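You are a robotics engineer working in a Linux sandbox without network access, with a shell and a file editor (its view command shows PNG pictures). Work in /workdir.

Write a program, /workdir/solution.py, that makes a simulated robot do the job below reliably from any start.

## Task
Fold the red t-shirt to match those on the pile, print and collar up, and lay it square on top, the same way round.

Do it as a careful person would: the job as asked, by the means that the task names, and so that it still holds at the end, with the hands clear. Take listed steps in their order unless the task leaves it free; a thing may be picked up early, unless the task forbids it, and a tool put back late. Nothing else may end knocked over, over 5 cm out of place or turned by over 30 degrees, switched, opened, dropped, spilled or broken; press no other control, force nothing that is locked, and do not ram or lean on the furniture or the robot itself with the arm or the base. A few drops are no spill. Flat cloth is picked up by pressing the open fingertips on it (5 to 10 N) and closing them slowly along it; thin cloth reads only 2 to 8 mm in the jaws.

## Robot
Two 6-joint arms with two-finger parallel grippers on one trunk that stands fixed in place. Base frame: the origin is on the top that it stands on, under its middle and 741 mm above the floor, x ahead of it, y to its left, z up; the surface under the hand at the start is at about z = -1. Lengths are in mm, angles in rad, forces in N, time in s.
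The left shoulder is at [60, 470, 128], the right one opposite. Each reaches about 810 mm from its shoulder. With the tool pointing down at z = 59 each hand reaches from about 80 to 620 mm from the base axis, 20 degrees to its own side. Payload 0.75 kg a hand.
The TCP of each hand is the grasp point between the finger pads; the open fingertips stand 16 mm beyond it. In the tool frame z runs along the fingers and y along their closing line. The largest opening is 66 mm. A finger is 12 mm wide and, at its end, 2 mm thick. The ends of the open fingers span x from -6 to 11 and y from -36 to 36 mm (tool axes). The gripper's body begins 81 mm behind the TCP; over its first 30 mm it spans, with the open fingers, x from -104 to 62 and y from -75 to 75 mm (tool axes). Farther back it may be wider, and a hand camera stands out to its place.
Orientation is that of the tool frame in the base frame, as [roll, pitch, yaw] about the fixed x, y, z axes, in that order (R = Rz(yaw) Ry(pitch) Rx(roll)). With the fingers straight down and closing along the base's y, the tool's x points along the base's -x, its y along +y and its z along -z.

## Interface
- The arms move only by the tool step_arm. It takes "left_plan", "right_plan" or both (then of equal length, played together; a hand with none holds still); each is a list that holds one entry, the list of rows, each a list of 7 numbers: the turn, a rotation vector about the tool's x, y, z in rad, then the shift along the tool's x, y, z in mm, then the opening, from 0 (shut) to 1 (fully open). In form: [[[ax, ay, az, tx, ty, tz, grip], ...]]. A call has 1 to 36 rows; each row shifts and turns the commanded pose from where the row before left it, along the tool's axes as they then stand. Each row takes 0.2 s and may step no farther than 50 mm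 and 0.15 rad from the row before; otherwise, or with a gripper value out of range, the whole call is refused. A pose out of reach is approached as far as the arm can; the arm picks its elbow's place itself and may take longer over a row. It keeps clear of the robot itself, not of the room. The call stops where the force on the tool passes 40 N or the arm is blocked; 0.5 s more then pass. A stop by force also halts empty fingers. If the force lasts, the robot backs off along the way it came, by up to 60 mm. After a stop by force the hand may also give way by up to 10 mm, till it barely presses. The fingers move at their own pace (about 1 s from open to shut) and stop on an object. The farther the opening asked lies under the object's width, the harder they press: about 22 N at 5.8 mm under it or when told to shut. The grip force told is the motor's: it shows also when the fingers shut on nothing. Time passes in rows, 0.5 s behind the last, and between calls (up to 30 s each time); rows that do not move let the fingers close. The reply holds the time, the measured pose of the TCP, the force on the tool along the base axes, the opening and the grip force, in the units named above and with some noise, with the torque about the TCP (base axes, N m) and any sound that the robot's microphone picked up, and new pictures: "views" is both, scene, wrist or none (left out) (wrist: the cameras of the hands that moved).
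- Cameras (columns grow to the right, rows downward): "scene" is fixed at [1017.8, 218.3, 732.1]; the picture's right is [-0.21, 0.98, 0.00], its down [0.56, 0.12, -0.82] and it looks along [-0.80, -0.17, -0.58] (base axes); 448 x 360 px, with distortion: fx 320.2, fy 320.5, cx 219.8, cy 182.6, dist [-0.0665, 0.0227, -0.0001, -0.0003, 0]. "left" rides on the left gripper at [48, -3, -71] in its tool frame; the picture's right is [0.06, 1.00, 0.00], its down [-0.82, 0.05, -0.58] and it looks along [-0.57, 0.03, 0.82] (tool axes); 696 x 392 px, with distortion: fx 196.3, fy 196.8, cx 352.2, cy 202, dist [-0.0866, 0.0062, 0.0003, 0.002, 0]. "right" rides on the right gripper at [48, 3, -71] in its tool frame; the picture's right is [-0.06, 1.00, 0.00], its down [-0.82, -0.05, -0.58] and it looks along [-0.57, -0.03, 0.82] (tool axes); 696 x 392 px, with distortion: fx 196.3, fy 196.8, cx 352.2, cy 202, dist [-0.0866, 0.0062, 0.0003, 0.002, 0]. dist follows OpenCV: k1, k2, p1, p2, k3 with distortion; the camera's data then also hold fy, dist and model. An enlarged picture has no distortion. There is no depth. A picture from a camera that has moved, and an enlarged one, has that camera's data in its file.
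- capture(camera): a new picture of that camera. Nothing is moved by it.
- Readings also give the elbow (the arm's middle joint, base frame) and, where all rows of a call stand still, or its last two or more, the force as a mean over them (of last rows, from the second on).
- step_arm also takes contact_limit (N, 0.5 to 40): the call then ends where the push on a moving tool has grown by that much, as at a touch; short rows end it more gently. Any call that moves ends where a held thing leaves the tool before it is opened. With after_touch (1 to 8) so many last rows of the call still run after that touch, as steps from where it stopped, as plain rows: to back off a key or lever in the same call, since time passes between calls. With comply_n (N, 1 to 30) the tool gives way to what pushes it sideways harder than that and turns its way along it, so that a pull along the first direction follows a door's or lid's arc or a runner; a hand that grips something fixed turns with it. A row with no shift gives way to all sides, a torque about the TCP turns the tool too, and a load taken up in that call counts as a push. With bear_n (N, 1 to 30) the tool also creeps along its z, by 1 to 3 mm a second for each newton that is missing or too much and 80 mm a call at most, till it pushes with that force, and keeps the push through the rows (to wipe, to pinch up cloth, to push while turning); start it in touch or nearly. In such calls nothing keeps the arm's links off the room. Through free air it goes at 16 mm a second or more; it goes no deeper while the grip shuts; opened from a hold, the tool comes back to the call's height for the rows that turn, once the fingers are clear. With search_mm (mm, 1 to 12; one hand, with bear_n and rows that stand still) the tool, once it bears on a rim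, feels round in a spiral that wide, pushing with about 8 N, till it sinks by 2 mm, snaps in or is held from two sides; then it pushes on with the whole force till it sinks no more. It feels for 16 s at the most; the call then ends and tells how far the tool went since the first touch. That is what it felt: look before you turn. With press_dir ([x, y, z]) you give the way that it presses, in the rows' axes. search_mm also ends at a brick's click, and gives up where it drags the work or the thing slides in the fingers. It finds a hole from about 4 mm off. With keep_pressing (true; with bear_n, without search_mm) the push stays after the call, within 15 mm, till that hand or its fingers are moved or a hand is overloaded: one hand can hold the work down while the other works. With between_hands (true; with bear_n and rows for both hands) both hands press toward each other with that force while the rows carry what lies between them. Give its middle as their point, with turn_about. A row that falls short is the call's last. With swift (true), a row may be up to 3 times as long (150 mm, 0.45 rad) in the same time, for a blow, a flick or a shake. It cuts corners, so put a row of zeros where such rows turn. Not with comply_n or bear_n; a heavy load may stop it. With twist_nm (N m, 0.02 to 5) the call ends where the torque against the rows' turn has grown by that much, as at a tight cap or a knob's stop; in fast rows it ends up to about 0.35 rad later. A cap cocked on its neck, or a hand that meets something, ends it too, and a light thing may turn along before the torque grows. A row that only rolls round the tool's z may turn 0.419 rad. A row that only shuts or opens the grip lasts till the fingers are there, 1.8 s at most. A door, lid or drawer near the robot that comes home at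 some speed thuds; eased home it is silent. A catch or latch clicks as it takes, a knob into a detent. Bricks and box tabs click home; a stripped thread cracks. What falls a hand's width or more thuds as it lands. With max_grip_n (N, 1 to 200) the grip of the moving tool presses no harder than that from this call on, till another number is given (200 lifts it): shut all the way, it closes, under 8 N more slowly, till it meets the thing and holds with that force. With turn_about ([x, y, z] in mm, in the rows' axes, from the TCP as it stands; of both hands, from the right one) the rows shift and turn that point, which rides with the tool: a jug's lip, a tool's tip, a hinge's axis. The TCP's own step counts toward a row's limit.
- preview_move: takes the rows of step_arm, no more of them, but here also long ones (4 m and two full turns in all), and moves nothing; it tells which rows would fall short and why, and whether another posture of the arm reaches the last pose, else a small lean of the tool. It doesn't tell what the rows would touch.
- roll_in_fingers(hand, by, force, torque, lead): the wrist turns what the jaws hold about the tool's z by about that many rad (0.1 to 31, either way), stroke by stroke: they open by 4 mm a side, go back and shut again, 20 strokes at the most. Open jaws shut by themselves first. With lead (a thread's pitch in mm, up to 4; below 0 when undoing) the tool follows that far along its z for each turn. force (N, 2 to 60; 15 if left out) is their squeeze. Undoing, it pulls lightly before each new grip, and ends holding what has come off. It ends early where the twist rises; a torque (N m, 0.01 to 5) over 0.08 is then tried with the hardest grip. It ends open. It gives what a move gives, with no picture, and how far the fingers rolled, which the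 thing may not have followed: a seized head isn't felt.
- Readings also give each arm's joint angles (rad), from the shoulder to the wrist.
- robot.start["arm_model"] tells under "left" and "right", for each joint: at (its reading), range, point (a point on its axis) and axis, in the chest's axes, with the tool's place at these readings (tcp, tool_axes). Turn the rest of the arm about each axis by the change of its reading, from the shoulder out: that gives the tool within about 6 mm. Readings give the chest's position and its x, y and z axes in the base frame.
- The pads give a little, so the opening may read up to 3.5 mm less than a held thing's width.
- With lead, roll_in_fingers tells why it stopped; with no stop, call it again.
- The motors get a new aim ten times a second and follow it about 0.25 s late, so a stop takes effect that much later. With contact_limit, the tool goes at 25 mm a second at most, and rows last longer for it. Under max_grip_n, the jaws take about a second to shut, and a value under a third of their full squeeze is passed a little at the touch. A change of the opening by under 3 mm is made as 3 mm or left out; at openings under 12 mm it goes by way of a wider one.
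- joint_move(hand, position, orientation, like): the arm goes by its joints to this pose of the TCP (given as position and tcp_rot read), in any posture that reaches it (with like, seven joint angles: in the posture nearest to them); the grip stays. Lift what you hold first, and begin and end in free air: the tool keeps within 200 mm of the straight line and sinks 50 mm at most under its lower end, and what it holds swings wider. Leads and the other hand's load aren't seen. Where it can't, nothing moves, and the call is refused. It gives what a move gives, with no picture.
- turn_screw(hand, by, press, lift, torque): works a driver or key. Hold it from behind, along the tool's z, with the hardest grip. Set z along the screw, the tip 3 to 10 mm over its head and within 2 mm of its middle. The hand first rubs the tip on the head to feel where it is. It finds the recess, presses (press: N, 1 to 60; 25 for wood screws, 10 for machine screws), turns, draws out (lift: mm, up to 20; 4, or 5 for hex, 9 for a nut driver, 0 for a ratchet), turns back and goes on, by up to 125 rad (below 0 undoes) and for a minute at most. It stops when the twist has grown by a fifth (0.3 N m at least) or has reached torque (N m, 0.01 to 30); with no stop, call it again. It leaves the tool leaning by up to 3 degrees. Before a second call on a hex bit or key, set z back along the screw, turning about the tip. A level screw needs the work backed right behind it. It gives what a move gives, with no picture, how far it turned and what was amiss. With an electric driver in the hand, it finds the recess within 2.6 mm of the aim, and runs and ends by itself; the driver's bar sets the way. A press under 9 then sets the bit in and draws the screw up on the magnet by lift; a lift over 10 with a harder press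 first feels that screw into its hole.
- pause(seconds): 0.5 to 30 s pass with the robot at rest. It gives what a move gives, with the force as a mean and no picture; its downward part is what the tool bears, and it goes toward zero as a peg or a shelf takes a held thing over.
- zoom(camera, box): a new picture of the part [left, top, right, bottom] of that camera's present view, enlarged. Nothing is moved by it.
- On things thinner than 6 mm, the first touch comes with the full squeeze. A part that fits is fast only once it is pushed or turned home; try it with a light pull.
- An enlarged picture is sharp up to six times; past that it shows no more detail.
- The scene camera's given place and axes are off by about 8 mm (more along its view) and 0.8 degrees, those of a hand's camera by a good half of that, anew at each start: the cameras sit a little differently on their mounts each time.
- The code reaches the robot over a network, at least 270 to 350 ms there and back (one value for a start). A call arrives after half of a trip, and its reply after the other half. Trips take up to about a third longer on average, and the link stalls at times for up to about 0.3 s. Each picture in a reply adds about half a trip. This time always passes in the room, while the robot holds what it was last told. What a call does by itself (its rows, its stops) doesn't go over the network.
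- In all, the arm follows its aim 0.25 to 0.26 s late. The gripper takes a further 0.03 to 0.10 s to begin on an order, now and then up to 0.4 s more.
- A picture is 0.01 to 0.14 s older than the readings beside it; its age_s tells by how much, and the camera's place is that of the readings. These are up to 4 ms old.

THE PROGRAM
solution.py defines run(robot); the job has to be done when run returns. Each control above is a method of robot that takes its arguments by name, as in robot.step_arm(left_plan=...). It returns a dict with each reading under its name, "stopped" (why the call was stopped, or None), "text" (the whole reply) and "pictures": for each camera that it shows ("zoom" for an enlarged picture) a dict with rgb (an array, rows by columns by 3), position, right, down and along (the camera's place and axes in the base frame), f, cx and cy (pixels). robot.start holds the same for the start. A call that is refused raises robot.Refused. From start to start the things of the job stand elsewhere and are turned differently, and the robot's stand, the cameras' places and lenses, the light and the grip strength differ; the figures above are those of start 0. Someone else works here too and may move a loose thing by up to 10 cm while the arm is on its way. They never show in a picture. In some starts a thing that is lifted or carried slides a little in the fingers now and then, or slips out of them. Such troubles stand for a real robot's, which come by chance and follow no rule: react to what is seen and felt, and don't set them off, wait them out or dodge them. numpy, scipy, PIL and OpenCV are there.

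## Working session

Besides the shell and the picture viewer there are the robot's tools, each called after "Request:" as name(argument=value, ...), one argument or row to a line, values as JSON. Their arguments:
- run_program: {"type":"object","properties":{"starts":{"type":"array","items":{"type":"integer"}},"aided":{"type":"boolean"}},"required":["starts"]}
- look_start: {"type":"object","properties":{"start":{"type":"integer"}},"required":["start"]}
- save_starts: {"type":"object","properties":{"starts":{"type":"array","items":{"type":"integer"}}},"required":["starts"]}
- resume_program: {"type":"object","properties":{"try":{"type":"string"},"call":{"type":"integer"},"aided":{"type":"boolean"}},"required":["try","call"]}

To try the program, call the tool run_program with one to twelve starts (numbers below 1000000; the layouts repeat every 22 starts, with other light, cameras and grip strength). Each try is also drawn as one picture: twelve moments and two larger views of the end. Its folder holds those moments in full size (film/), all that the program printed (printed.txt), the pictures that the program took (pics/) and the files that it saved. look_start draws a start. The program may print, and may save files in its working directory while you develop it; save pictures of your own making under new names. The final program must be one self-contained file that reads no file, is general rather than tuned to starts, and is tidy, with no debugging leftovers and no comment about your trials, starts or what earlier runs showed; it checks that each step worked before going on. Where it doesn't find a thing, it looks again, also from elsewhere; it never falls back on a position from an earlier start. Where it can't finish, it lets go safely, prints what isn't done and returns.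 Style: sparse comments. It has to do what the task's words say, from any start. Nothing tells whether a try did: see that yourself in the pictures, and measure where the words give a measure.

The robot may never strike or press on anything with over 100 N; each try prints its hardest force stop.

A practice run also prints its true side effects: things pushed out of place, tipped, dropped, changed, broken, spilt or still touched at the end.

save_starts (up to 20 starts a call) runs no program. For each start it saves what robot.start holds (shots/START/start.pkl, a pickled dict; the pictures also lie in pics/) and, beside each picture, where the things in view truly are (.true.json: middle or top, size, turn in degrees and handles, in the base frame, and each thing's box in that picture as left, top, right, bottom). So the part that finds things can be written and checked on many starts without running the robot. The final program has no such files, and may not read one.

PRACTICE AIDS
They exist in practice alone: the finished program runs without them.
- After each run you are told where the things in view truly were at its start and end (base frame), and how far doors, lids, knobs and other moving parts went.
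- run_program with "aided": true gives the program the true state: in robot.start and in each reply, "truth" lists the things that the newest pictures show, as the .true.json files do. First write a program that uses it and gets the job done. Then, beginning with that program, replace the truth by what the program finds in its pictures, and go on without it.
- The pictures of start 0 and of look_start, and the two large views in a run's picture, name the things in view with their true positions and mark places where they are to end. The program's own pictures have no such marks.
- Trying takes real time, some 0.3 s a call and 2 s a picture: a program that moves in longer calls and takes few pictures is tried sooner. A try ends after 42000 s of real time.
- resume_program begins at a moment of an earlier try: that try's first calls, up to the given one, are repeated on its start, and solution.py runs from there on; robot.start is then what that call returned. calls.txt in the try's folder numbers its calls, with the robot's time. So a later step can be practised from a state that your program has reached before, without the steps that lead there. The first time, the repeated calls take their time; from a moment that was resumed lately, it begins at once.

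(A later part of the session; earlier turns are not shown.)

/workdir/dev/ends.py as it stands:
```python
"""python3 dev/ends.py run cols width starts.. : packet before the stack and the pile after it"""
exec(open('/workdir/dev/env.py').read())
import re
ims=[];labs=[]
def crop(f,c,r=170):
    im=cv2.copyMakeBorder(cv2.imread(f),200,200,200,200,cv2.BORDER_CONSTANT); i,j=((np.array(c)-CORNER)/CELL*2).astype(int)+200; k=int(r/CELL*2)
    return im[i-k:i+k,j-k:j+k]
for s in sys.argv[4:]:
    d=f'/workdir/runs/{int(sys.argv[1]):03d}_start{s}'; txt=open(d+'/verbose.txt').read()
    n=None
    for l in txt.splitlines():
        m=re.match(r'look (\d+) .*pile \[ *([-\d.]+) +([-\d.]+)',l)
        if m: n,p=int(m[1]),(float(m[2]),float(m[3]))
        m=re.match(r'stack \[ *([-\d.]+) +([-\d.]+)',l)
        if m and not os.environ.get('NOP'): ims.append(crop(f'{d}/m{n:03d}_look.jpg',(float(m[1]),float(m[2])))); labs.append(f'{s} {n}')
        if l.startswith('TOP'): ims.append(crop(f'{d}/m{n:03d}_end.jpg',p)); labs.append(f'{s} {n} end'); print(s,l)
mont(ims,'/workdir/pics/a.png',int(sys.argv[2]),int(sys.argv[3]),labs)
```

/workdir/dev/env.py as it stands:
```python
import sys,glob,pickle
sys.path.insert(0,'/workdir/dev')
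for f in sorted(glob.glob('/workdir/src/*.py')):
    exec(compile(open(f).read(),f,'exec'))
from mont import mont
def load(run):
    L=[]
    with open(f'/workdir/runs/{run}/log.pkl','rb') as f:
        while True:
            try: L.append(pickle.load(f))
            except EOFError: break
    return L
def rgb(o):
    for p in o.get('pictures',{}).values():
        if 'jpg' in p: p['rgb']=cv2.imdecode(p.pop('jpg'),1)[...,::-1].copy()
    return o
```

Request:
run_program(
  starts=[660,661,663,664,666,667,671,672,678,680,1126,1101],
  aided=true,
)

```text
start 660: the program ran to its end; ended at 311 s after 78 calls; force stops 0; side effects: none; picture: runs/021_start660/film.png
truly, at the start (base frame, mm): red t-shirt middle [428.0, -251.0, 24.0], its own corners (two of the hem, then the upper outer ends) [[504.0, -277.0, -4.0], [441.0, -223.0, -2.0], [446.0, -167.0, -5.0], [477.0, -344.0, -5.0]], the middle of its top edge [331.0, -220.0, 3.0], 18% lying open; folded red t-shirt middle [290.0, 248.0, 25.0], turned 80.0 degrees; folded red t-shirt middle [281.0, 252.0, 4.0], turned 77.0 degrees
truly, at the end (base frame, mm): red t-shirt middle [270.0, -212.0, 5.0], its own corners (two of the hem, then the upper outer ends) [[188.0, -38.0, 26.0], [199.0, -27.0, -5.0], [454.0, -293.0, -5.0], [362.0, -246.0, 5.0]], the middle of its top edge [235.0, -403.0, -2.0], 49% lying open; folded red t-shirt middle [290.0, 248.0, 25.0], turned 80.0 degrees; folded red t-shirt middle [281.0, 252.0, 4.0], turned 77.0 degrees
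shake spread shake spread turn turn 310.5
Not done: the shirt does not lie folded on the pile.
real 3047 s

start 661: the program ran to its end; ended at 457 s after 118 calls; force stops 0; side effects: none; picture: runs/021_start661/film.png
truly, at the start (base frame, mm): red t-shirt middle [323.0, -238.0, 28.0], its own corners (two of the hem, then the upper outer ends) [[398.0, -266.0, -1.0], [337.0, -210.0, 2.0], [344.0, -154.0, -1.0], [369.0, -332.0, -1.0]], the middle of its top edge [227.0, -203.0, 7.0], 18% lying open; folded red t-shirt middle [181.0, 214.0, 29.0], turned 102.0 degrees; folded red t-shirt middle [170.0, 204.0, 8.0], turned 99.0 degrees
truly, at the end (base frame, mm): red t-shirt middle [223.0, 221.0, 50.0], its own corners (two of the hem, then the upper outer ends) [[148.0, 154.0, 56.0], [146.0, 242.0, 46.0], [169.0, 188.0, 56.0], [220.0, 189.0, 50.0]], the middle of its top edge [134.0, 156.0, 58.0], 27% lying open; folded red t-shirt middle [184.0, 226.0, 29.0], turned 101.0 degrees; folded red t-shirt middle [180.0, 218.0, 8.0], turned 98.0 degrees
shove shake spread shove turn side in_half stack shove 456.0
The shirt lies folded on the pile.
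real 3703 s

start 663: the program ran to its end; ended at 447 s after 117 calls; force stops 0; side effects: none; picture: runs/021_start663/film.png
truly, at the start (base frame, mm): red t-shirt middle [319.0, -258.0, 21.0], its own corners (two of the hem, then the upper outer ends) [[399.0, -271.0, -7.0], [328.0, -229.0, -4.0], [323.0, -172.0, -8.0], [383.0, -342.0, -8.0]], the middle of its top edge [219.0, -244.0, 1.0], 18% lying open; folded red t-shirt middle [402.0, 345.0, 23.0], turned 113.0 degrees; folded red t-shirt middle [394.0, 337.0, 2.0], turned 111.0 degrees
truly, at the end (base frame, mm): red t-shirt middle [468.0, 344.0, 33.0], its own corners (two of the hem, then the upper outer ends) [[426.0, 270.0, 36.0], [511.0, 317.0, 22.0], [428.0, 454.0, 16.0], [496.0, 268.0, 50.0]], the middle of its top edge [348.0, 310.0, 35.0], 29% lying open; folded red t-shirt middle [382.0, 336.0, 23.0], turned 104.0 degrees; folded red t-shirt middle [371.0, 327.0, 2.0], turned 103.0 degrees
shake spread turn side in_half shove stack shove shove 446.8
The shirt lies folded on the pile.
real 4146 s

start 664: the program ran to its end; ended at 416 s after 108 calls; force stops 0; side effects: none; picture: runs/021_start664/film.png
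truly, at the start (base frame, mm): red t-shirt middle [364.0, -283.0, 25.0], its own corners (two of the hem, then the upper outer ends) [[437.0, -317.0, -4.0], [380.0, -256.0, -1.0], [391.0, -201.0, -4.0], [403.0, -380.0, -4.0]], the middle of its top edge [271.0, -241.0, 4.0], 18% lying open; folded red t-shirt middle [322.0, 112.0, 26.0], turned 86.0 degrees
truly, at the end (base frame, mm): red t-shirt middle [328.0, 124.0, 51.0], its own corners (two of the hem, then the upper outer ends) [[252.0, 74.0, 44.0], [256.0, 157.0, 46.0], [309.0, 170.0, 54.0], [291.0, 75.0, 45.0]], the middle of its top edge [229.0, 120.0, 38.0], 27% lying open
shove shake spread turn side in_half stack shove 415.6
The shirt lies folded on the pile.
real 3922 s

start 666: the program ran to its end; ended at 328 s after 80 calls; force stops 1, the hardest at 50 N; side effects: none; picture: runs/021_start666/film.png
truly, at the start (base frame, mm): red t-shirt middle [302.0, -157.0, 29.0], its own corners (two of the hem, then the upper outer ends) [[381.0, -168.0, 0.0], [309.0, -128.0, 3.0], [303.0, -71.0, 0.0], [368.0, -239.0, 0.0]], the middle of its top edge [201.0, -145.0, 8.0], 18% lying open; folded red t-shirt middle [192.0, 259.0, 30.0], turned 118.0 degrees; folded red t-shirt middle [185.0, 251.0, 9.0], turned 116.0 degrees
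truly, at the end (base frame, mm): red t-shirt middle [281.0, -109.0, 23.0], its own corners (two of the hem, then the upper outer ends) [[332.0, -177.0, 5.0], [334.0, -269.0, 2.0], [306.0, -21.0, 27.0], [319.0, -167.0, 13.0]], the middle of its top edge [293.0, -19.0, 30.0], 20% lying open; folded red t-shirt middle [192.0, 259.0, 30.0], turned 118.0 degrees; folded red t-shirt middle [185.0, 251.0, 9.0], turned 116.0 degrees
Setback: the left hand does not hold the cloth.
shake spread turn side in_half shake! 327.3
Not done: the shirt does not lie folded on the pile.
real 3482 s

start 667: the program ran to its end; ended at 415 s after 108 calls; force stops 0; side effects: none; picture: runs/021_start667/film.png
truly, at the start (base frame, mm): red t-shirt middle [287.0, -250.0, 26.0], its own corners (two of the hem, then the upper outer ends) [[351.0, -298.0, -3.0], [308.0, -228.0, 0.0], [331.0, -175.0, -3.0], [304.0, -353.0, -3.0]], the middle of its top edge [205.0, -190.0, 5.0], 18% lying open; folded red t-shirt middle [306.0, 176.0, 27.0], turned 107.0 degrees; folded red t-shirt middle [296.0, 164.0, 6.0], turned 105.0 degrees
truly, at the end (base frame, mm): red t-shirt middle [389.0, 189.0, 38.0], its own corners (two of the hem, then the upper outer ends) [[366.0, 136.0, 39.0], [466.0, 146.0, 4.0], [344.0, 285.0, 38.0], [431.0, 116.0, 47.0]], the middle of its top edge [299.0, 153.0, 39.0], 28% lying open; folded red t-shirt middle [304.0, 184.0, 27.0], turned 106.0 degrees; folded red t-shirt middle [292.0, 181.0, 6.0], turned 102.0 degrees
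shove shake spread turn side in_half stack shove 414.1
The shirt lies folded on the pile.
real 3728 s

start 671: the program ran to its end; ended at 422 s after 108 calls; force stops 0; side effects: none; picture: runs/021_start671/film.png
truly, at the start (base frame, mm): red t-shirt middle [331.0, -61.0, 23.0], its own corners (two of the hem, then the upper outer ends) [[411.0, -61.0, -5.0], [334.0, -30.0, -2.0], [320.0, 25.0, -6.0], [407.0, -133.0, -6.0]], the middle of its top edge [229.0, -63.0, 2.0], 18% lying open; folded red t-shirt middle [325.0, 448.0, 24.0], turned 92.0 degrees; folded red t-shirt middle [316.0, 447.0, 3.0], turned 89.0 degrees
truly, at the end (base frame, mm): red t-shirt middle [337.0, 442.0, 48.0], its own corners (two of the hem, then the upper outer ends) [[252.0, 415.0, 43.0], [274.0, 517.0, 46.0], [316.0, 438.0, 50.0], [307.0, 389.0, 45.0]], the middle of its top edge [234.0, 468.0, 36.0], 29% lying open; folded red t-shirt middle [332.0, 441.0, 24.0], turned 83.0 degrees; folded red t-shirt middle [327.0, 455.0, 3.0], turned 82.0 degrees
shake spread turn side in_half shove stack shove 421.5
The shirt lies folded on the pile.
real 3648 s

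start 672: the program ran to its end; ended at 496 s after 135 calls; force stops 0; side effects: none; picture: runs/021_start672/film.png
truly, at the start (base frame, mm): red t-shirt middle [345.0, -324.0, 22.0], its own corners (two of the hem, then the upper outer ends) [[418.0, -359.0, -6.0], [362.0, -298.0, -3.0], [374.0, -242.0, -7.0], [383.0, -422.0, -7.0]], the middle of its top edge [253.0, -281.0, 2.0], 18% lying open; folded red t-shirt middle [349.0, 141.0, 23.0], turned 87.0 degrees
truly, at the end (base frame, mm): red t-shirt middle [359.0, 135.0, 47.0], its own corners (two of the hem, then the upper outer ends) [[274.0, 98.0, 53.0], [268.0, 184.0, 45.0], [332.0, 100.0, 57.0], [346.0, 70.0, 43.0]], the middle of its top edge [266.0, 111.0, 53.0], 26% lying open; folded red t-shirt middle [336.0, 145.0, 23.0], turned 89.0 degrees; folded red t-shirt middle [337.0, 151.0, 3.0], turned 89.0 degrees
shove draw_in shake spread turn side in_half shove stack shove shove 495.8
The shirt lies folded on the pile.
real 4078 s

start 678: the program ran to its end; ended at 465 s after 122 calls; force stops 1, the hardest at 40 N; side effects: none; picture: runs/021_start678/film.png
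truly, at the start (base frame, mm): red t-shirt middle [410.0, -240.0, 28.0], its own corners (two of the hem, then the upper outer ends) [[484.0, -270.0, 0.0], [424.0, -213.0, 3.0], [432.0, -157.0, 0.0], [454.0, -335.0, 0.0]], the middle of its top edge [314.0, -204.0, 8.0], 18% lying open; folded red t-shirt middle [294.0, 278.0, 30.0], turned 107.0 degrees; folded red t-shirt middle [284.0, 264.0, 9.0], turned 105.0 degrees
truly, at the end (base frame, mm): red t-shirt middle [311.0, 265.0, 53.0], its own corners (two of the hem, then the upper outer ends) [[243.0, 215.0, 51.0], [241.0, 295.0, 48.0], [277.0, 234.0, 50.0], [311.0, 191.0, 49.0]], the middle of its top edge [225.0, 232.0, 42.0], 27% lying open; folded red t-shirt middle [307.0, 266.0, 30.0], turned 104.0 degrees; folded red t-shirt middle [296.0, 267.0, 9.0], turned 104.0 degrees
Setback: a move ended early: stopped in row 12 (left hand): the force on the tool passed its limit at 40 N (the readings are from after the stop); the commanded pose is now the measured one.
shake spread turn side in_half shove! shove stack shove shove 464.1
The shirt lies folded on the pile.
real 4124 s

start 680: the program ran to its end; ended at 447 s after 117 calls; force stops 0; side effects: none; picture: runs/021_start680/film.png
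truly, at the start (base frame, mm): red t-shirt middle [294.0, -167.0, 20.0], its own corners (two of the hem, then the upper outer ends) [[375.0, -167.0, -8.0], [298.0, -137.0, -5.0], [283.0, -82.0, -9.0], [371.0, -239.0, -9.0]], the middle of its top edge [192.0, -170.0, 0.0], 18% lying open; folded red t-shirt middle [272.0, 302.0, 21.0], turned 82.0 degrees; folded red t-shirt middle [262.0, 305.0, 1.0], turned 80.0 degrees
truly, at the end (base frame, mm): red t-shirt middle [277.0, 300.0, 45.0], its own corners (two of the hem, then the upper outer ends) [[192.0, 267.0, 43.0], [230.0, 351.0, 39.0], [237.0, 290.0, 37.0], [242.0, 212.0, 46.0]], the middle of its top edge [192.0, 309.0, 33.0], 27% lying open; folded red t-shirt middle [274.0, 297.0, 21.0], turned 79.0 degrees; folded red t-shirt middle [265.0, 307.0, 1.0], turned 78.0 degrees
shake spread turn side in_half shove stack shove shove 446.7
The shirt lies folded on the pile.
real 3866 s

start 1126: the program ran to its end; ended at 330 s after 78 calls; force stops 0; side effects: none; picture: runs/021_start1126/film.png
truly, at the start (base frame, mm): red t-shirt middle [389.0, -29.0, 29.0], its own corners (two of the hem, then the upper outer ends) [[462.0, -63.0, 0.0], [405.0, -3.0, 3.0], [416.0, 53.0, 0.0], [428.0, -127.0, 0.0]], the middle of its top edge [296.0, 13.0, 8.0], 18% lying open; folded red t-shirt middle [347.0, 366.0, 30.0], turned 86.0 degrees; folded red t-shirt middle [337.0, 369.0, 9.0], turned 83.0 degrees
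truly, at the end (base frame, mm): red t-shirt middle [319.0, -172.0, 4.0], its own corners (two of the hem, then the upper outer ends) [[540.0, 31.0, 1.0], [583.0, -313.0, 0.0], [214.0, -428.0, 18.0], [174.0, 29.0, 4.0]], the middle of its top edge [253.0, -167.0, 9.0], 80% lying open; folded red t-shirt middle [347.0, 366.0, 30.0], turned 86.0 degrees; folded red t-shirt middle [337.0, 369.0, 9.0], turned 83.0 degrees
shake shake spread turn turn turn 329.0
Not done: the shirt does not lie folded on the pile.
real 3594 s

start 1101: the program ran to its end; ended at 491 s after 131 calls; force stops 0; side effects: none; picture: runs/021_start1101/film.png
truly, at the start (base frame, mm): red t-shirt middle [130.0, 227.0, 22.0], its own corners (two of the hem, then the upper outer ends) [[54.0, 256.0, -7.0], [116.0, 200.0, -4.0], [109.0, 143.0, -7.0], [84.0, 322.0, -7.0]], the middle of its top edge [226.0, 193.0, 1.0], 18% lying open; folded red t-shirt middle [271.0, -225.0, 23.0], turned -78.0 degrees; folded red t-shirt middle [283.0, -214.0, 2.0], turned -81.0 degrees
truly, at the end (base frame, mm): red t-shirt middle [329.0, 164.0, -1.0], its own corners (two of the hem, then the upper outer ends) [[220.0, 392.0, -2.0], [420.0, 369.0, -7.0], [550.0, 139.0, -6.0], [175.0, -8.0, 11.0]], the middle of its top edge [356.0, -37.0, -3.0], 76% lying open; folded red t-shirt middle [267.0, -221.0, 23.0], turned -82.0 degrees; folded red t-shirt middle [271.0, -228.0, 2.0], turned -83.0 degrees
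shove draw_in shove shake spread turn turn side turn turn shove shove 490.1
Not done: the shirt does not lie folded on the pile.
real 3597 s
```

```bash
cd /workdir && ls -d runs/01[89]* runs/02* | head -50; for s in 660 661 663 664 666 667 671 672 678 680 1126 1101; do echo "== $s"; grep -h "^tidy\|^TOP\|^PAT\|^SETBACK\|^REGRIP\|^PREVIEW\|^RESYNC" runs/021_start$s/verbose.txt | cut -c1-260; done
```

```text
runs/021_start1101
runs/021_start1126
runs/021_start660
runs/021_start661
runs/021_start663
runs/021_start664
runs/021_start666
runs/021_start667
runs/021_start671
runs/021_start672
runs/021_start678
runs/021_start680
== 660
RESYNC right [11.68440473 -3.68993098 -3.00298682]
== 661
tidy 1 [-0.56 -0.18  0.  ]
tidy 2 [-0.77 -0.35  0.41  0.05  0.  ]
tidy 3 [-0.38 -0.51  0.41 -0.04 -0.17]
TOP [-1.  0.] 207 216 4.0 68.0 [-7. 50.] [ 5.  1. -6.  2.]
PAT 79.0 78.0 [[107.0, -105.0], [84.0, 125.0], [-114.0, 104.0], [-91.0, -103.0]] [[-81.0, -153.0], [110.0, -133.0], [54.0, 85.0], [-132.0, 37.0]]
== 663
tidy 1 [0.22 0.2  0.  ]
tidy 2 [-0.36  0.24  0.2  -0.1   0.  ]
tidy 3 [ 0.15  0.25  0.5  -0.25  0.4 ]
TOP [  5. -20.] 216 206 -2.0 70.0 [12. 47.] [  3.  12.  15. -11.]
PAT 81.0 79.0 [[103.0, -119.0], [112.0, 42.0], [-98.0, 112.0], [-96.0, -126.0]] [[114.0, -121.0], [99.0, 16.0], [-122.0, 37.0], [-93.0, -190.0]]
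== 664
tidy 1 [-0.44  0.03  0.  ]
tidy 2 [-0.36 -0.03  0.25 -0.03  0.  ]
tidy 3 [-0.15 -0.03  0.43 -0.05  0.24]
TOP [-3. -2.] 219 227 4.0 62.0 [10. 44.] [18.  4.  5. -1.]
PAT 81.0 85.0 [[107.0, -102.0], [86.0, 99.0], [-122.0, 96.0], [-100.0, -123.0]] [[107.0, -102.0], [76.0, 107.0], [-130.0, 67.0], [-98.0, -129.0]]
== 666
tidy 1 [ 0.16 -0.19  0.  ]
tidy 2 [-0.54 -0.21  0.24  0.01  0.  ]
tidy 3 [ 1.42 -0.47  0.38 -0.54  1.18]
SETBACK the left hand does not hold the cloth
== 667
tidy 1 [0.3  0.35 0.  ]
tidy 2 [-0.37  0.16  0.37 -0.01  0.  ]
tidy 3 [-0.    0.24  0.41 -0.15 -0.36]
TOP [ -2. -12.] 222 213 3.0 70.0 [-11.  42.] [ 15.  12.  10. -17.]
PAT 81.0 82.0 [[73.0, -139.0], [98.0, 57.0], [-122.0, 72.0], [-94.0, -146.0]] [[-89.0, -202.0], [92.0, -151.0], [84.0, 39.0], [-116.0, 37.0]]
== 671
tidy 1 [-0.09 -0.26  0.  ]
tidy 2 [-0.11 -0.14  0.23 -0.06  0.  ]
tidy 3 [ 0.06 -0.48  0.32 -0.06  0.17]
TOP [3. 4.] 221 213 -2.0 68.0 [12. 43.] [ 5. 11. -3.  1.]
PAT 81.0 80.0 [[114.0, -111.0], [105.0, 109.0], [-116.0, 109.0], [-113.0, -91.0]] [[113.0, -114.0], [105.0, 108.0], [-114.0, 108.0], [-115.0, -97.0]]
RESYNC right [3.62142352 5.85482082 4.23058022]
== 672
tidy 1 [0.09 0.16 0.  ]
tidy 2 [-0.3   0.07  0.33  0.02  0.  ]
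tidy 3 [-0.29 -0.02  0.47 -0.15  0.17]
TOP [-1. -9.] 211 219 3.0 64.0 [ 9. 43.] [10.  4.  5. -3.]
PAT 85.0 76.0 [[108.0, -114.0], [82.0, 98.0], [-113.0, 110.0], [-105.0, -113.0]] [[-101.0, -140.0], [108.0, -115.0], [37.0, 107.0], [-139.0, 34.0]]
== 678
tidy 1 [-0.09  0.13  0.  ]
tidy 2 [-0.53  0.12  0.3  -0.04  0.  ]
tidy 3 [-0.14 -0.12  0.37 -0.13  0.07]
SETBACK a move ended early: stopped in row 12 (left hand): the force on the tool passed its limit at 40 N (the readings are from after the stop); the commanded pose is now the measured one
tidy 3 [-0.21 -0.2   0.39 -0.12  0.04]
TOP [ 1. -3.] 210 225 4.0 66.0 [ 4. 46.] [10.  7.  1.  1.]
PAT 78.0 76.0 [[-100.0, -116.0], [111.0, -110.0], [75.0, 108.0], [-117.0, 102.0]] [[-99.0, -120.0], [111.0, -111.0], [73.0, 110.0], [-124.0, 97.0]]
== 680
tidy 1 [-0.23  0.02  0.  ]
tidy 2 [-0.26 -0.06  0.22  0.02  0.  ]
tidy 3 [-0.28  0.2   0.33 -0.23  0.04]
TOP [ 6. -5.] 211 221 1.0 64.0 [ 9. 46.] [-3. 14.  3. -4.]
PAT 83.0 76.0 [[117.0, -105.0], [91.0, 110.0], [-96.0, 113.0], [-98.0, -112.0]] [[118.0, -105.0], [87.0, 113.0], [-101.0, 114.0], [-98.0, -113.0]]
== 1126
tidy 1 [inf  0.]
== 1101
tidy 1 [ 0.92 -0.87  0.  ]
tidy 2 [-0.43 -1.03  0.37 -0.04  0.  ]ls: cannot access 'runs/01[89]*': No such file or directory
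```

```bash
cd /workdir && python3 dev/tr.py 021 660 661 663 664 666 667 671 672 678 680 1126 1101 2>&1 | cut -c1-200
```

```text
== 660
66 turn_over [-213,351,26] [-102,375,8] [-26,6,30] [-319,227,10] [-153,21,2] top 48
== 661
64 turn_over [-246,-30,2] [-47,4,22] [-103,376,12] [-363,338,10] [-108,440,2] top 30
73 fold_side [-147,-11,16] [-71,6,22] [-122,367,14] [-43,360,26] [-130,433,2] top 36
84 fold_in_h [-121,252,10] [-54,267,6] [-111,270,20] [-114,320,18] [-108,206,2] top 42 [[-184,212],[-176,433],[13,436],[11,200]]
99 stack [-51,78,8] [30,55,10] [-27,58,18] [-38,9,12] [-25,108,2] top 40 [[101,-106],[84,125],[-115,109],[-97,-98]]
== 663
45 turn_over [-250,5,2] [-29,10,22] [-111,382,12] [-337,378,2] [-80,471,2] top 30
54 fold_side [-132,6,20] [-49,8,20] [-120,378,14] [-67,371,40] [-91,468,2] top 40
64 fold_in_h [-96,292,10] [-22,285,4] [-68,337,4] [-138,360,14] [-66,220,2] top 46 [[-150,245],[-146,474],[56,465],[31,227]]
89 stack [-61,56,2] [-46,-48,0] [101,-70,-12] [-80,-2,18] [-10,51,0] top 48 [[104,-119],[116,41],[-93,115],[-95,-122]]
== 664
54 turn_over [-236,-3,2] [-40,3,22] [-114,369,12] [-340,370,4] [-78,462,2] top 38
63 fold_side [-137,1,14] [-56,1,20] [-122,363,10] [-62,381,36] [-90,459,2] top 38
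73 fold_in_h [-118,286,8] [-49,275,8] [-34,331,14] [-123,323,10] [-82,220,4] top 38 [[-179,229],[-178,464],[28,452],[2,214]]
89 stack [-48,71,8] [35,67,10] [49,12,18] [-46,32,8] [0,93,2] top 44 [[113,-98],[96,103],[-112,103],[-94,-116]]
== 666
46 turn_over [-260,-8,2] [-26,-2,16] [-109,381,14] [-336,363,4] [-75,451,2] top 32
55 fold_side [-146,-5,18] [-49,-7,16] [-126,375,12] [-62,371,36] [-94,447,2] top 40
66 fold_in_h [-106,278,12] [-34,268,6] [-89,327,6] [-202,416,10] [-72,232,2] top 56 [[-172,252],[-154,470],[46,453],[27,220]]
== 667
54 turn_over [-270,18,2] [-39,26,12] [-108,397,12] [-360,393,2] [-94,483,2] top 36
63 fold_side [-125,17,18] [-59,24,14] [-125,392,10] [-57,384,40] [-110,479,2] top 40
74 fold_in_h [-104,289,12] [-45,299,6] [-72,370,6] [-164,372,12] [-100,219,2] top 44 [[-184,227],[-180,478],[12,467],[10,230]]
89 stack [-51,39,4] [-89,-110,-18] [86,-65,0] [-89,-15,16] [-26,30,2] top 44 [[70,-138],[99,58],[-121,77],[-97,-141]]
== 671
45 turn_over [-261,6,2] [-22,3,24] [-102,365,8] [-342,383,4] [-83,460,4] top 40
54 fold_side [-138,10,14] [-39,3,24] [-112,360,8] [-73,386,32] [-98,456,2] top 38
65 fold_in_h [-138,293,8] [-39,281,8] [-104,344,14] [-153,348,12] [-93,236,2] top 42 [[-205,252],[-187,476],[25,461],[-2,229]]
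89 stack [-39,78,8] [67,70,12] [-5,17,14] [-54,20,10] [13,100,2] top 46 [[114,-116],[111,105],[-109,111],[-112,-89]]
== 672
63 turn_over [-238,-11,2] [-25,-2,12] [-113,374,14] [-329,358,8] [-82,456,2] top 38
72 fold_side [-123,-3,16] [-47,-4,14] [-125,364,14] [-64,367,28] [-97,451,2] top 40
83 fold_in_h [-116,282,10] [-47,275,6] [-119,305,24] [-148,343,16] [-94,215,2] top 40 [[-179,228],[-174,467],[27,457],[2,212]]
107 stack [-39,72,12] [40,66,22] [-36,47,22] [-73,10,10] [-10,81,2] top 52 [[112,-117],[91,95],[-103,112],[-101,-111]]
== 678
45 turn_over [-252,1,2] [-37,15,16] [-99,390,8] [-339,373,8] [-83,471,2] top 38
54 fold_side [-137,8,18] [-57,13,16] [-111,387,6] [-43,377,38] [-96,467,2] top 38
64 fold_in_h [-91,288,10] [-22,300,8] [-86,325,16] [-131,347,10] [-73,226,2] top 38 [[-164,236],[-160,469],[41,472],[28,232]]
94 stack [-34,75,12] [45,56,8] [-24,37,10] [-73,16,8] [-13,85,2] top 38 [[-99,-110],[112,-111],[84,108],[-109,109]]
== 680
45 turn_over [-250,-12,2] [-36,12,18] [-119,382,14] [-347,353,6] [-90,455,2] top 34
54 fold_side [-151,-5,20] [-52,10,18] [-133,376,14] [-68,366,24] [-106,450,2] top 34
65 fold_in_h [-147,286,10] [-70,293,8] [-120,329,6] [-186,346,18] [-107,218,2] top 40 [[-200,232],[-188,479],[23,452],[-14,221]]
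89 stack [-45,73,14] [44,53,10] [-13,35,6] [-89,15,14] [-3,82,2] top 52 [[117,-111],[95,104],[-92,112],[-98,-113]]
== 1126
56 turn_over [-381,342,12] [-317,17,12] [-35,-15,2] [-25,470,4] [-114,253,16] top 36
== 1101
72 turn_over [-176,-22,2] [-31,3,20] [-112,341,26] [-301,326,2] [-112,411,20] top 44
91 fold_side [-17,14,16] [-179,13,10] [-43,270,14] [-76,387,16] [-150,440,2] top 40
101 turn_over [-91,-18,2] [-1,-5,26] [-107,263,4] [-199,354,2] [-12,414,22] top 56
```

```bash
cd /workdir && python3 dev/ends.py 021 6 300 661 663 664 667 671 672 678 680 >/dev/null; python3 dev/q4.py 021 661 663 664 666 667 671 672 678 680 2>&1 | cut -c1-200 | head -27
```

```text
661 
   fold_ z216 n[13,218] h287 | z20 n[7,41] h-27 | z20 n[25,-1] h-28 [-204,-202,17,33] top40 | 
   stack z210 n[55,147] h21 | z94 n[68,70] h31 | z50 n[70,41] h30 | z56 n[73,42] h30 | z56 n[72,41] h31 [-138,-136,69,93] top79 |
663 
   fold_ z206 n[-9,218] h295 | z15 n[-12,34] h-28 | z15 n[40,-7] h-29 [-214,-206,15,32] top37 | 
   stack z204 n[49,105] h56 | z86 n[47,35] h-2 | z44 n[28,34] h-19 | z48 n[26,35] h-21 | z48 n[26,34] h-21 [-148,-144,16,90] top81 |
664 
   fold_ z212 n[-10,218] h294 | z14 n[-13,23] h-16 | z14 n[45,-2] h-15 [-198,-188,37,51] top32 | 
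   stack z208 n[62,134] h25 | z87 n[68,44] h37 | z48 n[61,39] h37 | z49 n[61,39] h37 | z49 n[64,38] h39 [-146,-127,73,74] top81 |
666 
   fold_ z216 n[12,218] h294 | z22 n[5,40] h-16 | z22 n[25,0] h-16 [-210,-200,9,33] top55 |
667 
   fold_ z210 n[-20,227] h294 | z14 n[-16,37] h-38 | z14 n[34,-3] h-39 [-230,-205,20,31] top39 | 
   stack z206 n[59,117] h29 | z88 n[26,39] h-38 | z50 n[7,39] h-58 | z50 n[7,39] h-58 | z50 n[8,39] h-57 [-163,-159,37,55] top81 |
671 
   fold_ z216 n[5,229] h281 | z20 n[0,38] h-14 | z20 n[37,-5] h-14 [-196,-196,28,38] top35 | 
   stack z214 n[58,146] h30 | z94 n[68,57] h44 | z50 n[71,36] h43 | z50 n[70,36] h43 | z50 n[70,36] h44 [-145,-121,76,79] top81 |
672 
   fold_ z208 n[-6,213] h304 | z11 n[-5,21] h-23 | z11 n[40,-6] h-23 [-214,-200,24,45] top32 | 
   stack z202 n[60,126] h33 | z84 n[70,42] h46 | z44 n[52,35] h40 | z47 n[54,35] h41 | z47 n[53,35] h41 [-143,-141,69,82] top85 |
678 
   fold_ z214 n[-13,216] h290 | z16 n[-6,33] h-25 | z16 n[40,0] h-26 [-208,-197,25,41] top36 | 
   stack z211 n[52,133] h22 | z94 n[72,53] h37 | z52 n[52,41] h34 | z55 n[54,42] h35 | z55 n[54,42] h35 [-145,-136,73,81] top78 |
680 
   fold_ z208 n[-8,214] h286 | z11 n[-11,20] h-27 | z11 n[44,-8] h-28 [-218,-190,29,41] top29 | 
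   stack z206 n[78,131] h37 | z86 n[78,40] h46 | z44 n[65,33] h45 | z46 n[63,33] h43 | z46 n[63,33] h44 [-132,-130,85,93] top83 |
[{'name': 'red t-shirt', 'centre': [277.0, 300.0, 45.0], 'corners': [[405.0, 391.0, 35.0], [186.0, 408.0, 38.0], [145.0, 224.0, 38.0], [367.0, 178.0, 44.0]], 'top_z': 76.0, 'own_corners': [[192.0, 267
```

View /workdir/pics/a.png

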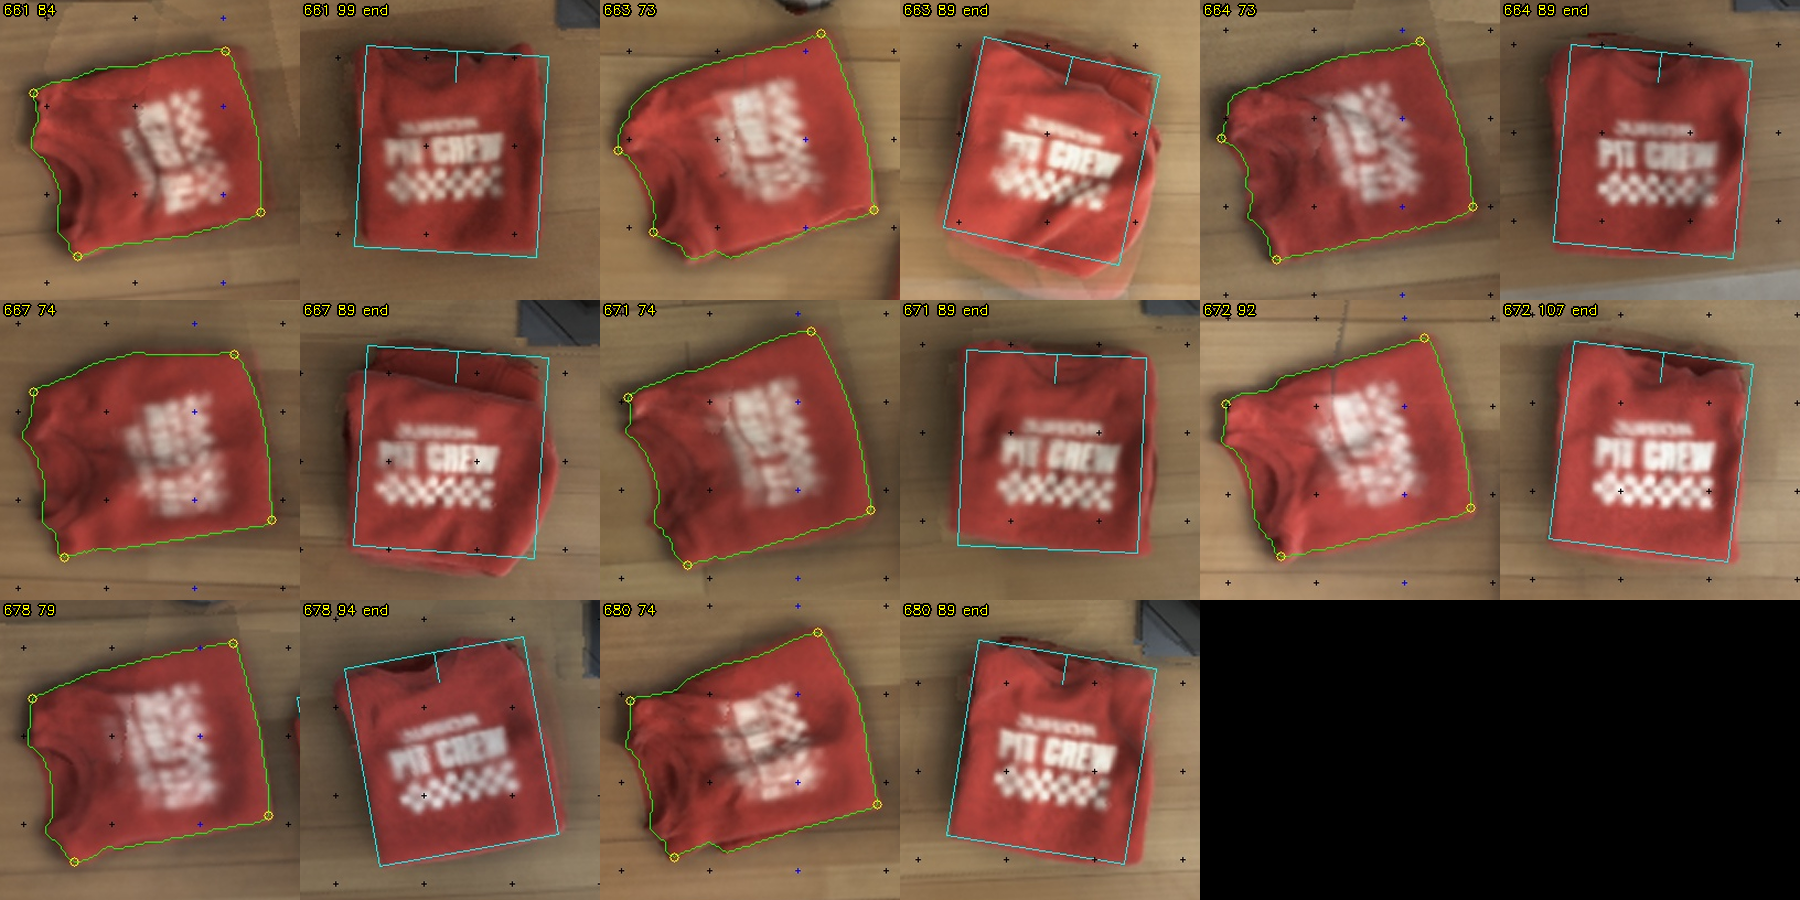

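```bash
cd /workdir && cat dev/stages.py; python3 dev/stages.py 021 4 450 660 1126
```

```text
"""[ST=..] python3 dev/stages.py run cols width starts.. : first look after each stage"""
exec(open('/workdir/dev/env.py').read())
import re
ims=[];labs=[]
for s in sys.argv[4:]:
    d=f'/workdir/runs/{int(sys.argv[1]):03d}_start{s}'; txt=open(d+'/verbose.txt').read(); cur=None
    mir=float(re.search(r'pile \[ *[-\d.]+ +([-\d.]+)',txt)[1])<0
    for l in txt.splitlines():
        w=l.split()[0] if l.split() else ''
        if w in os.environ.get('ST','spread_out turn_over fold_side fold_in_half').split(): cur=w
        m=re.match(r'look (\d+)',l)
        if m and cur:
            im=cv2.imread(f'{d}/m{int(m[1]):03d}_look.jpg'); ims.append(im[130:630,210:770] if not mir else im[130:630,480:1040]); labs.append(f'{s} {m[1]} {cur}'); cur=None
mont(ims,'/workdir/pics/a.png',int(sys.argv[2]),int(sys.argv[3]),labs)
```

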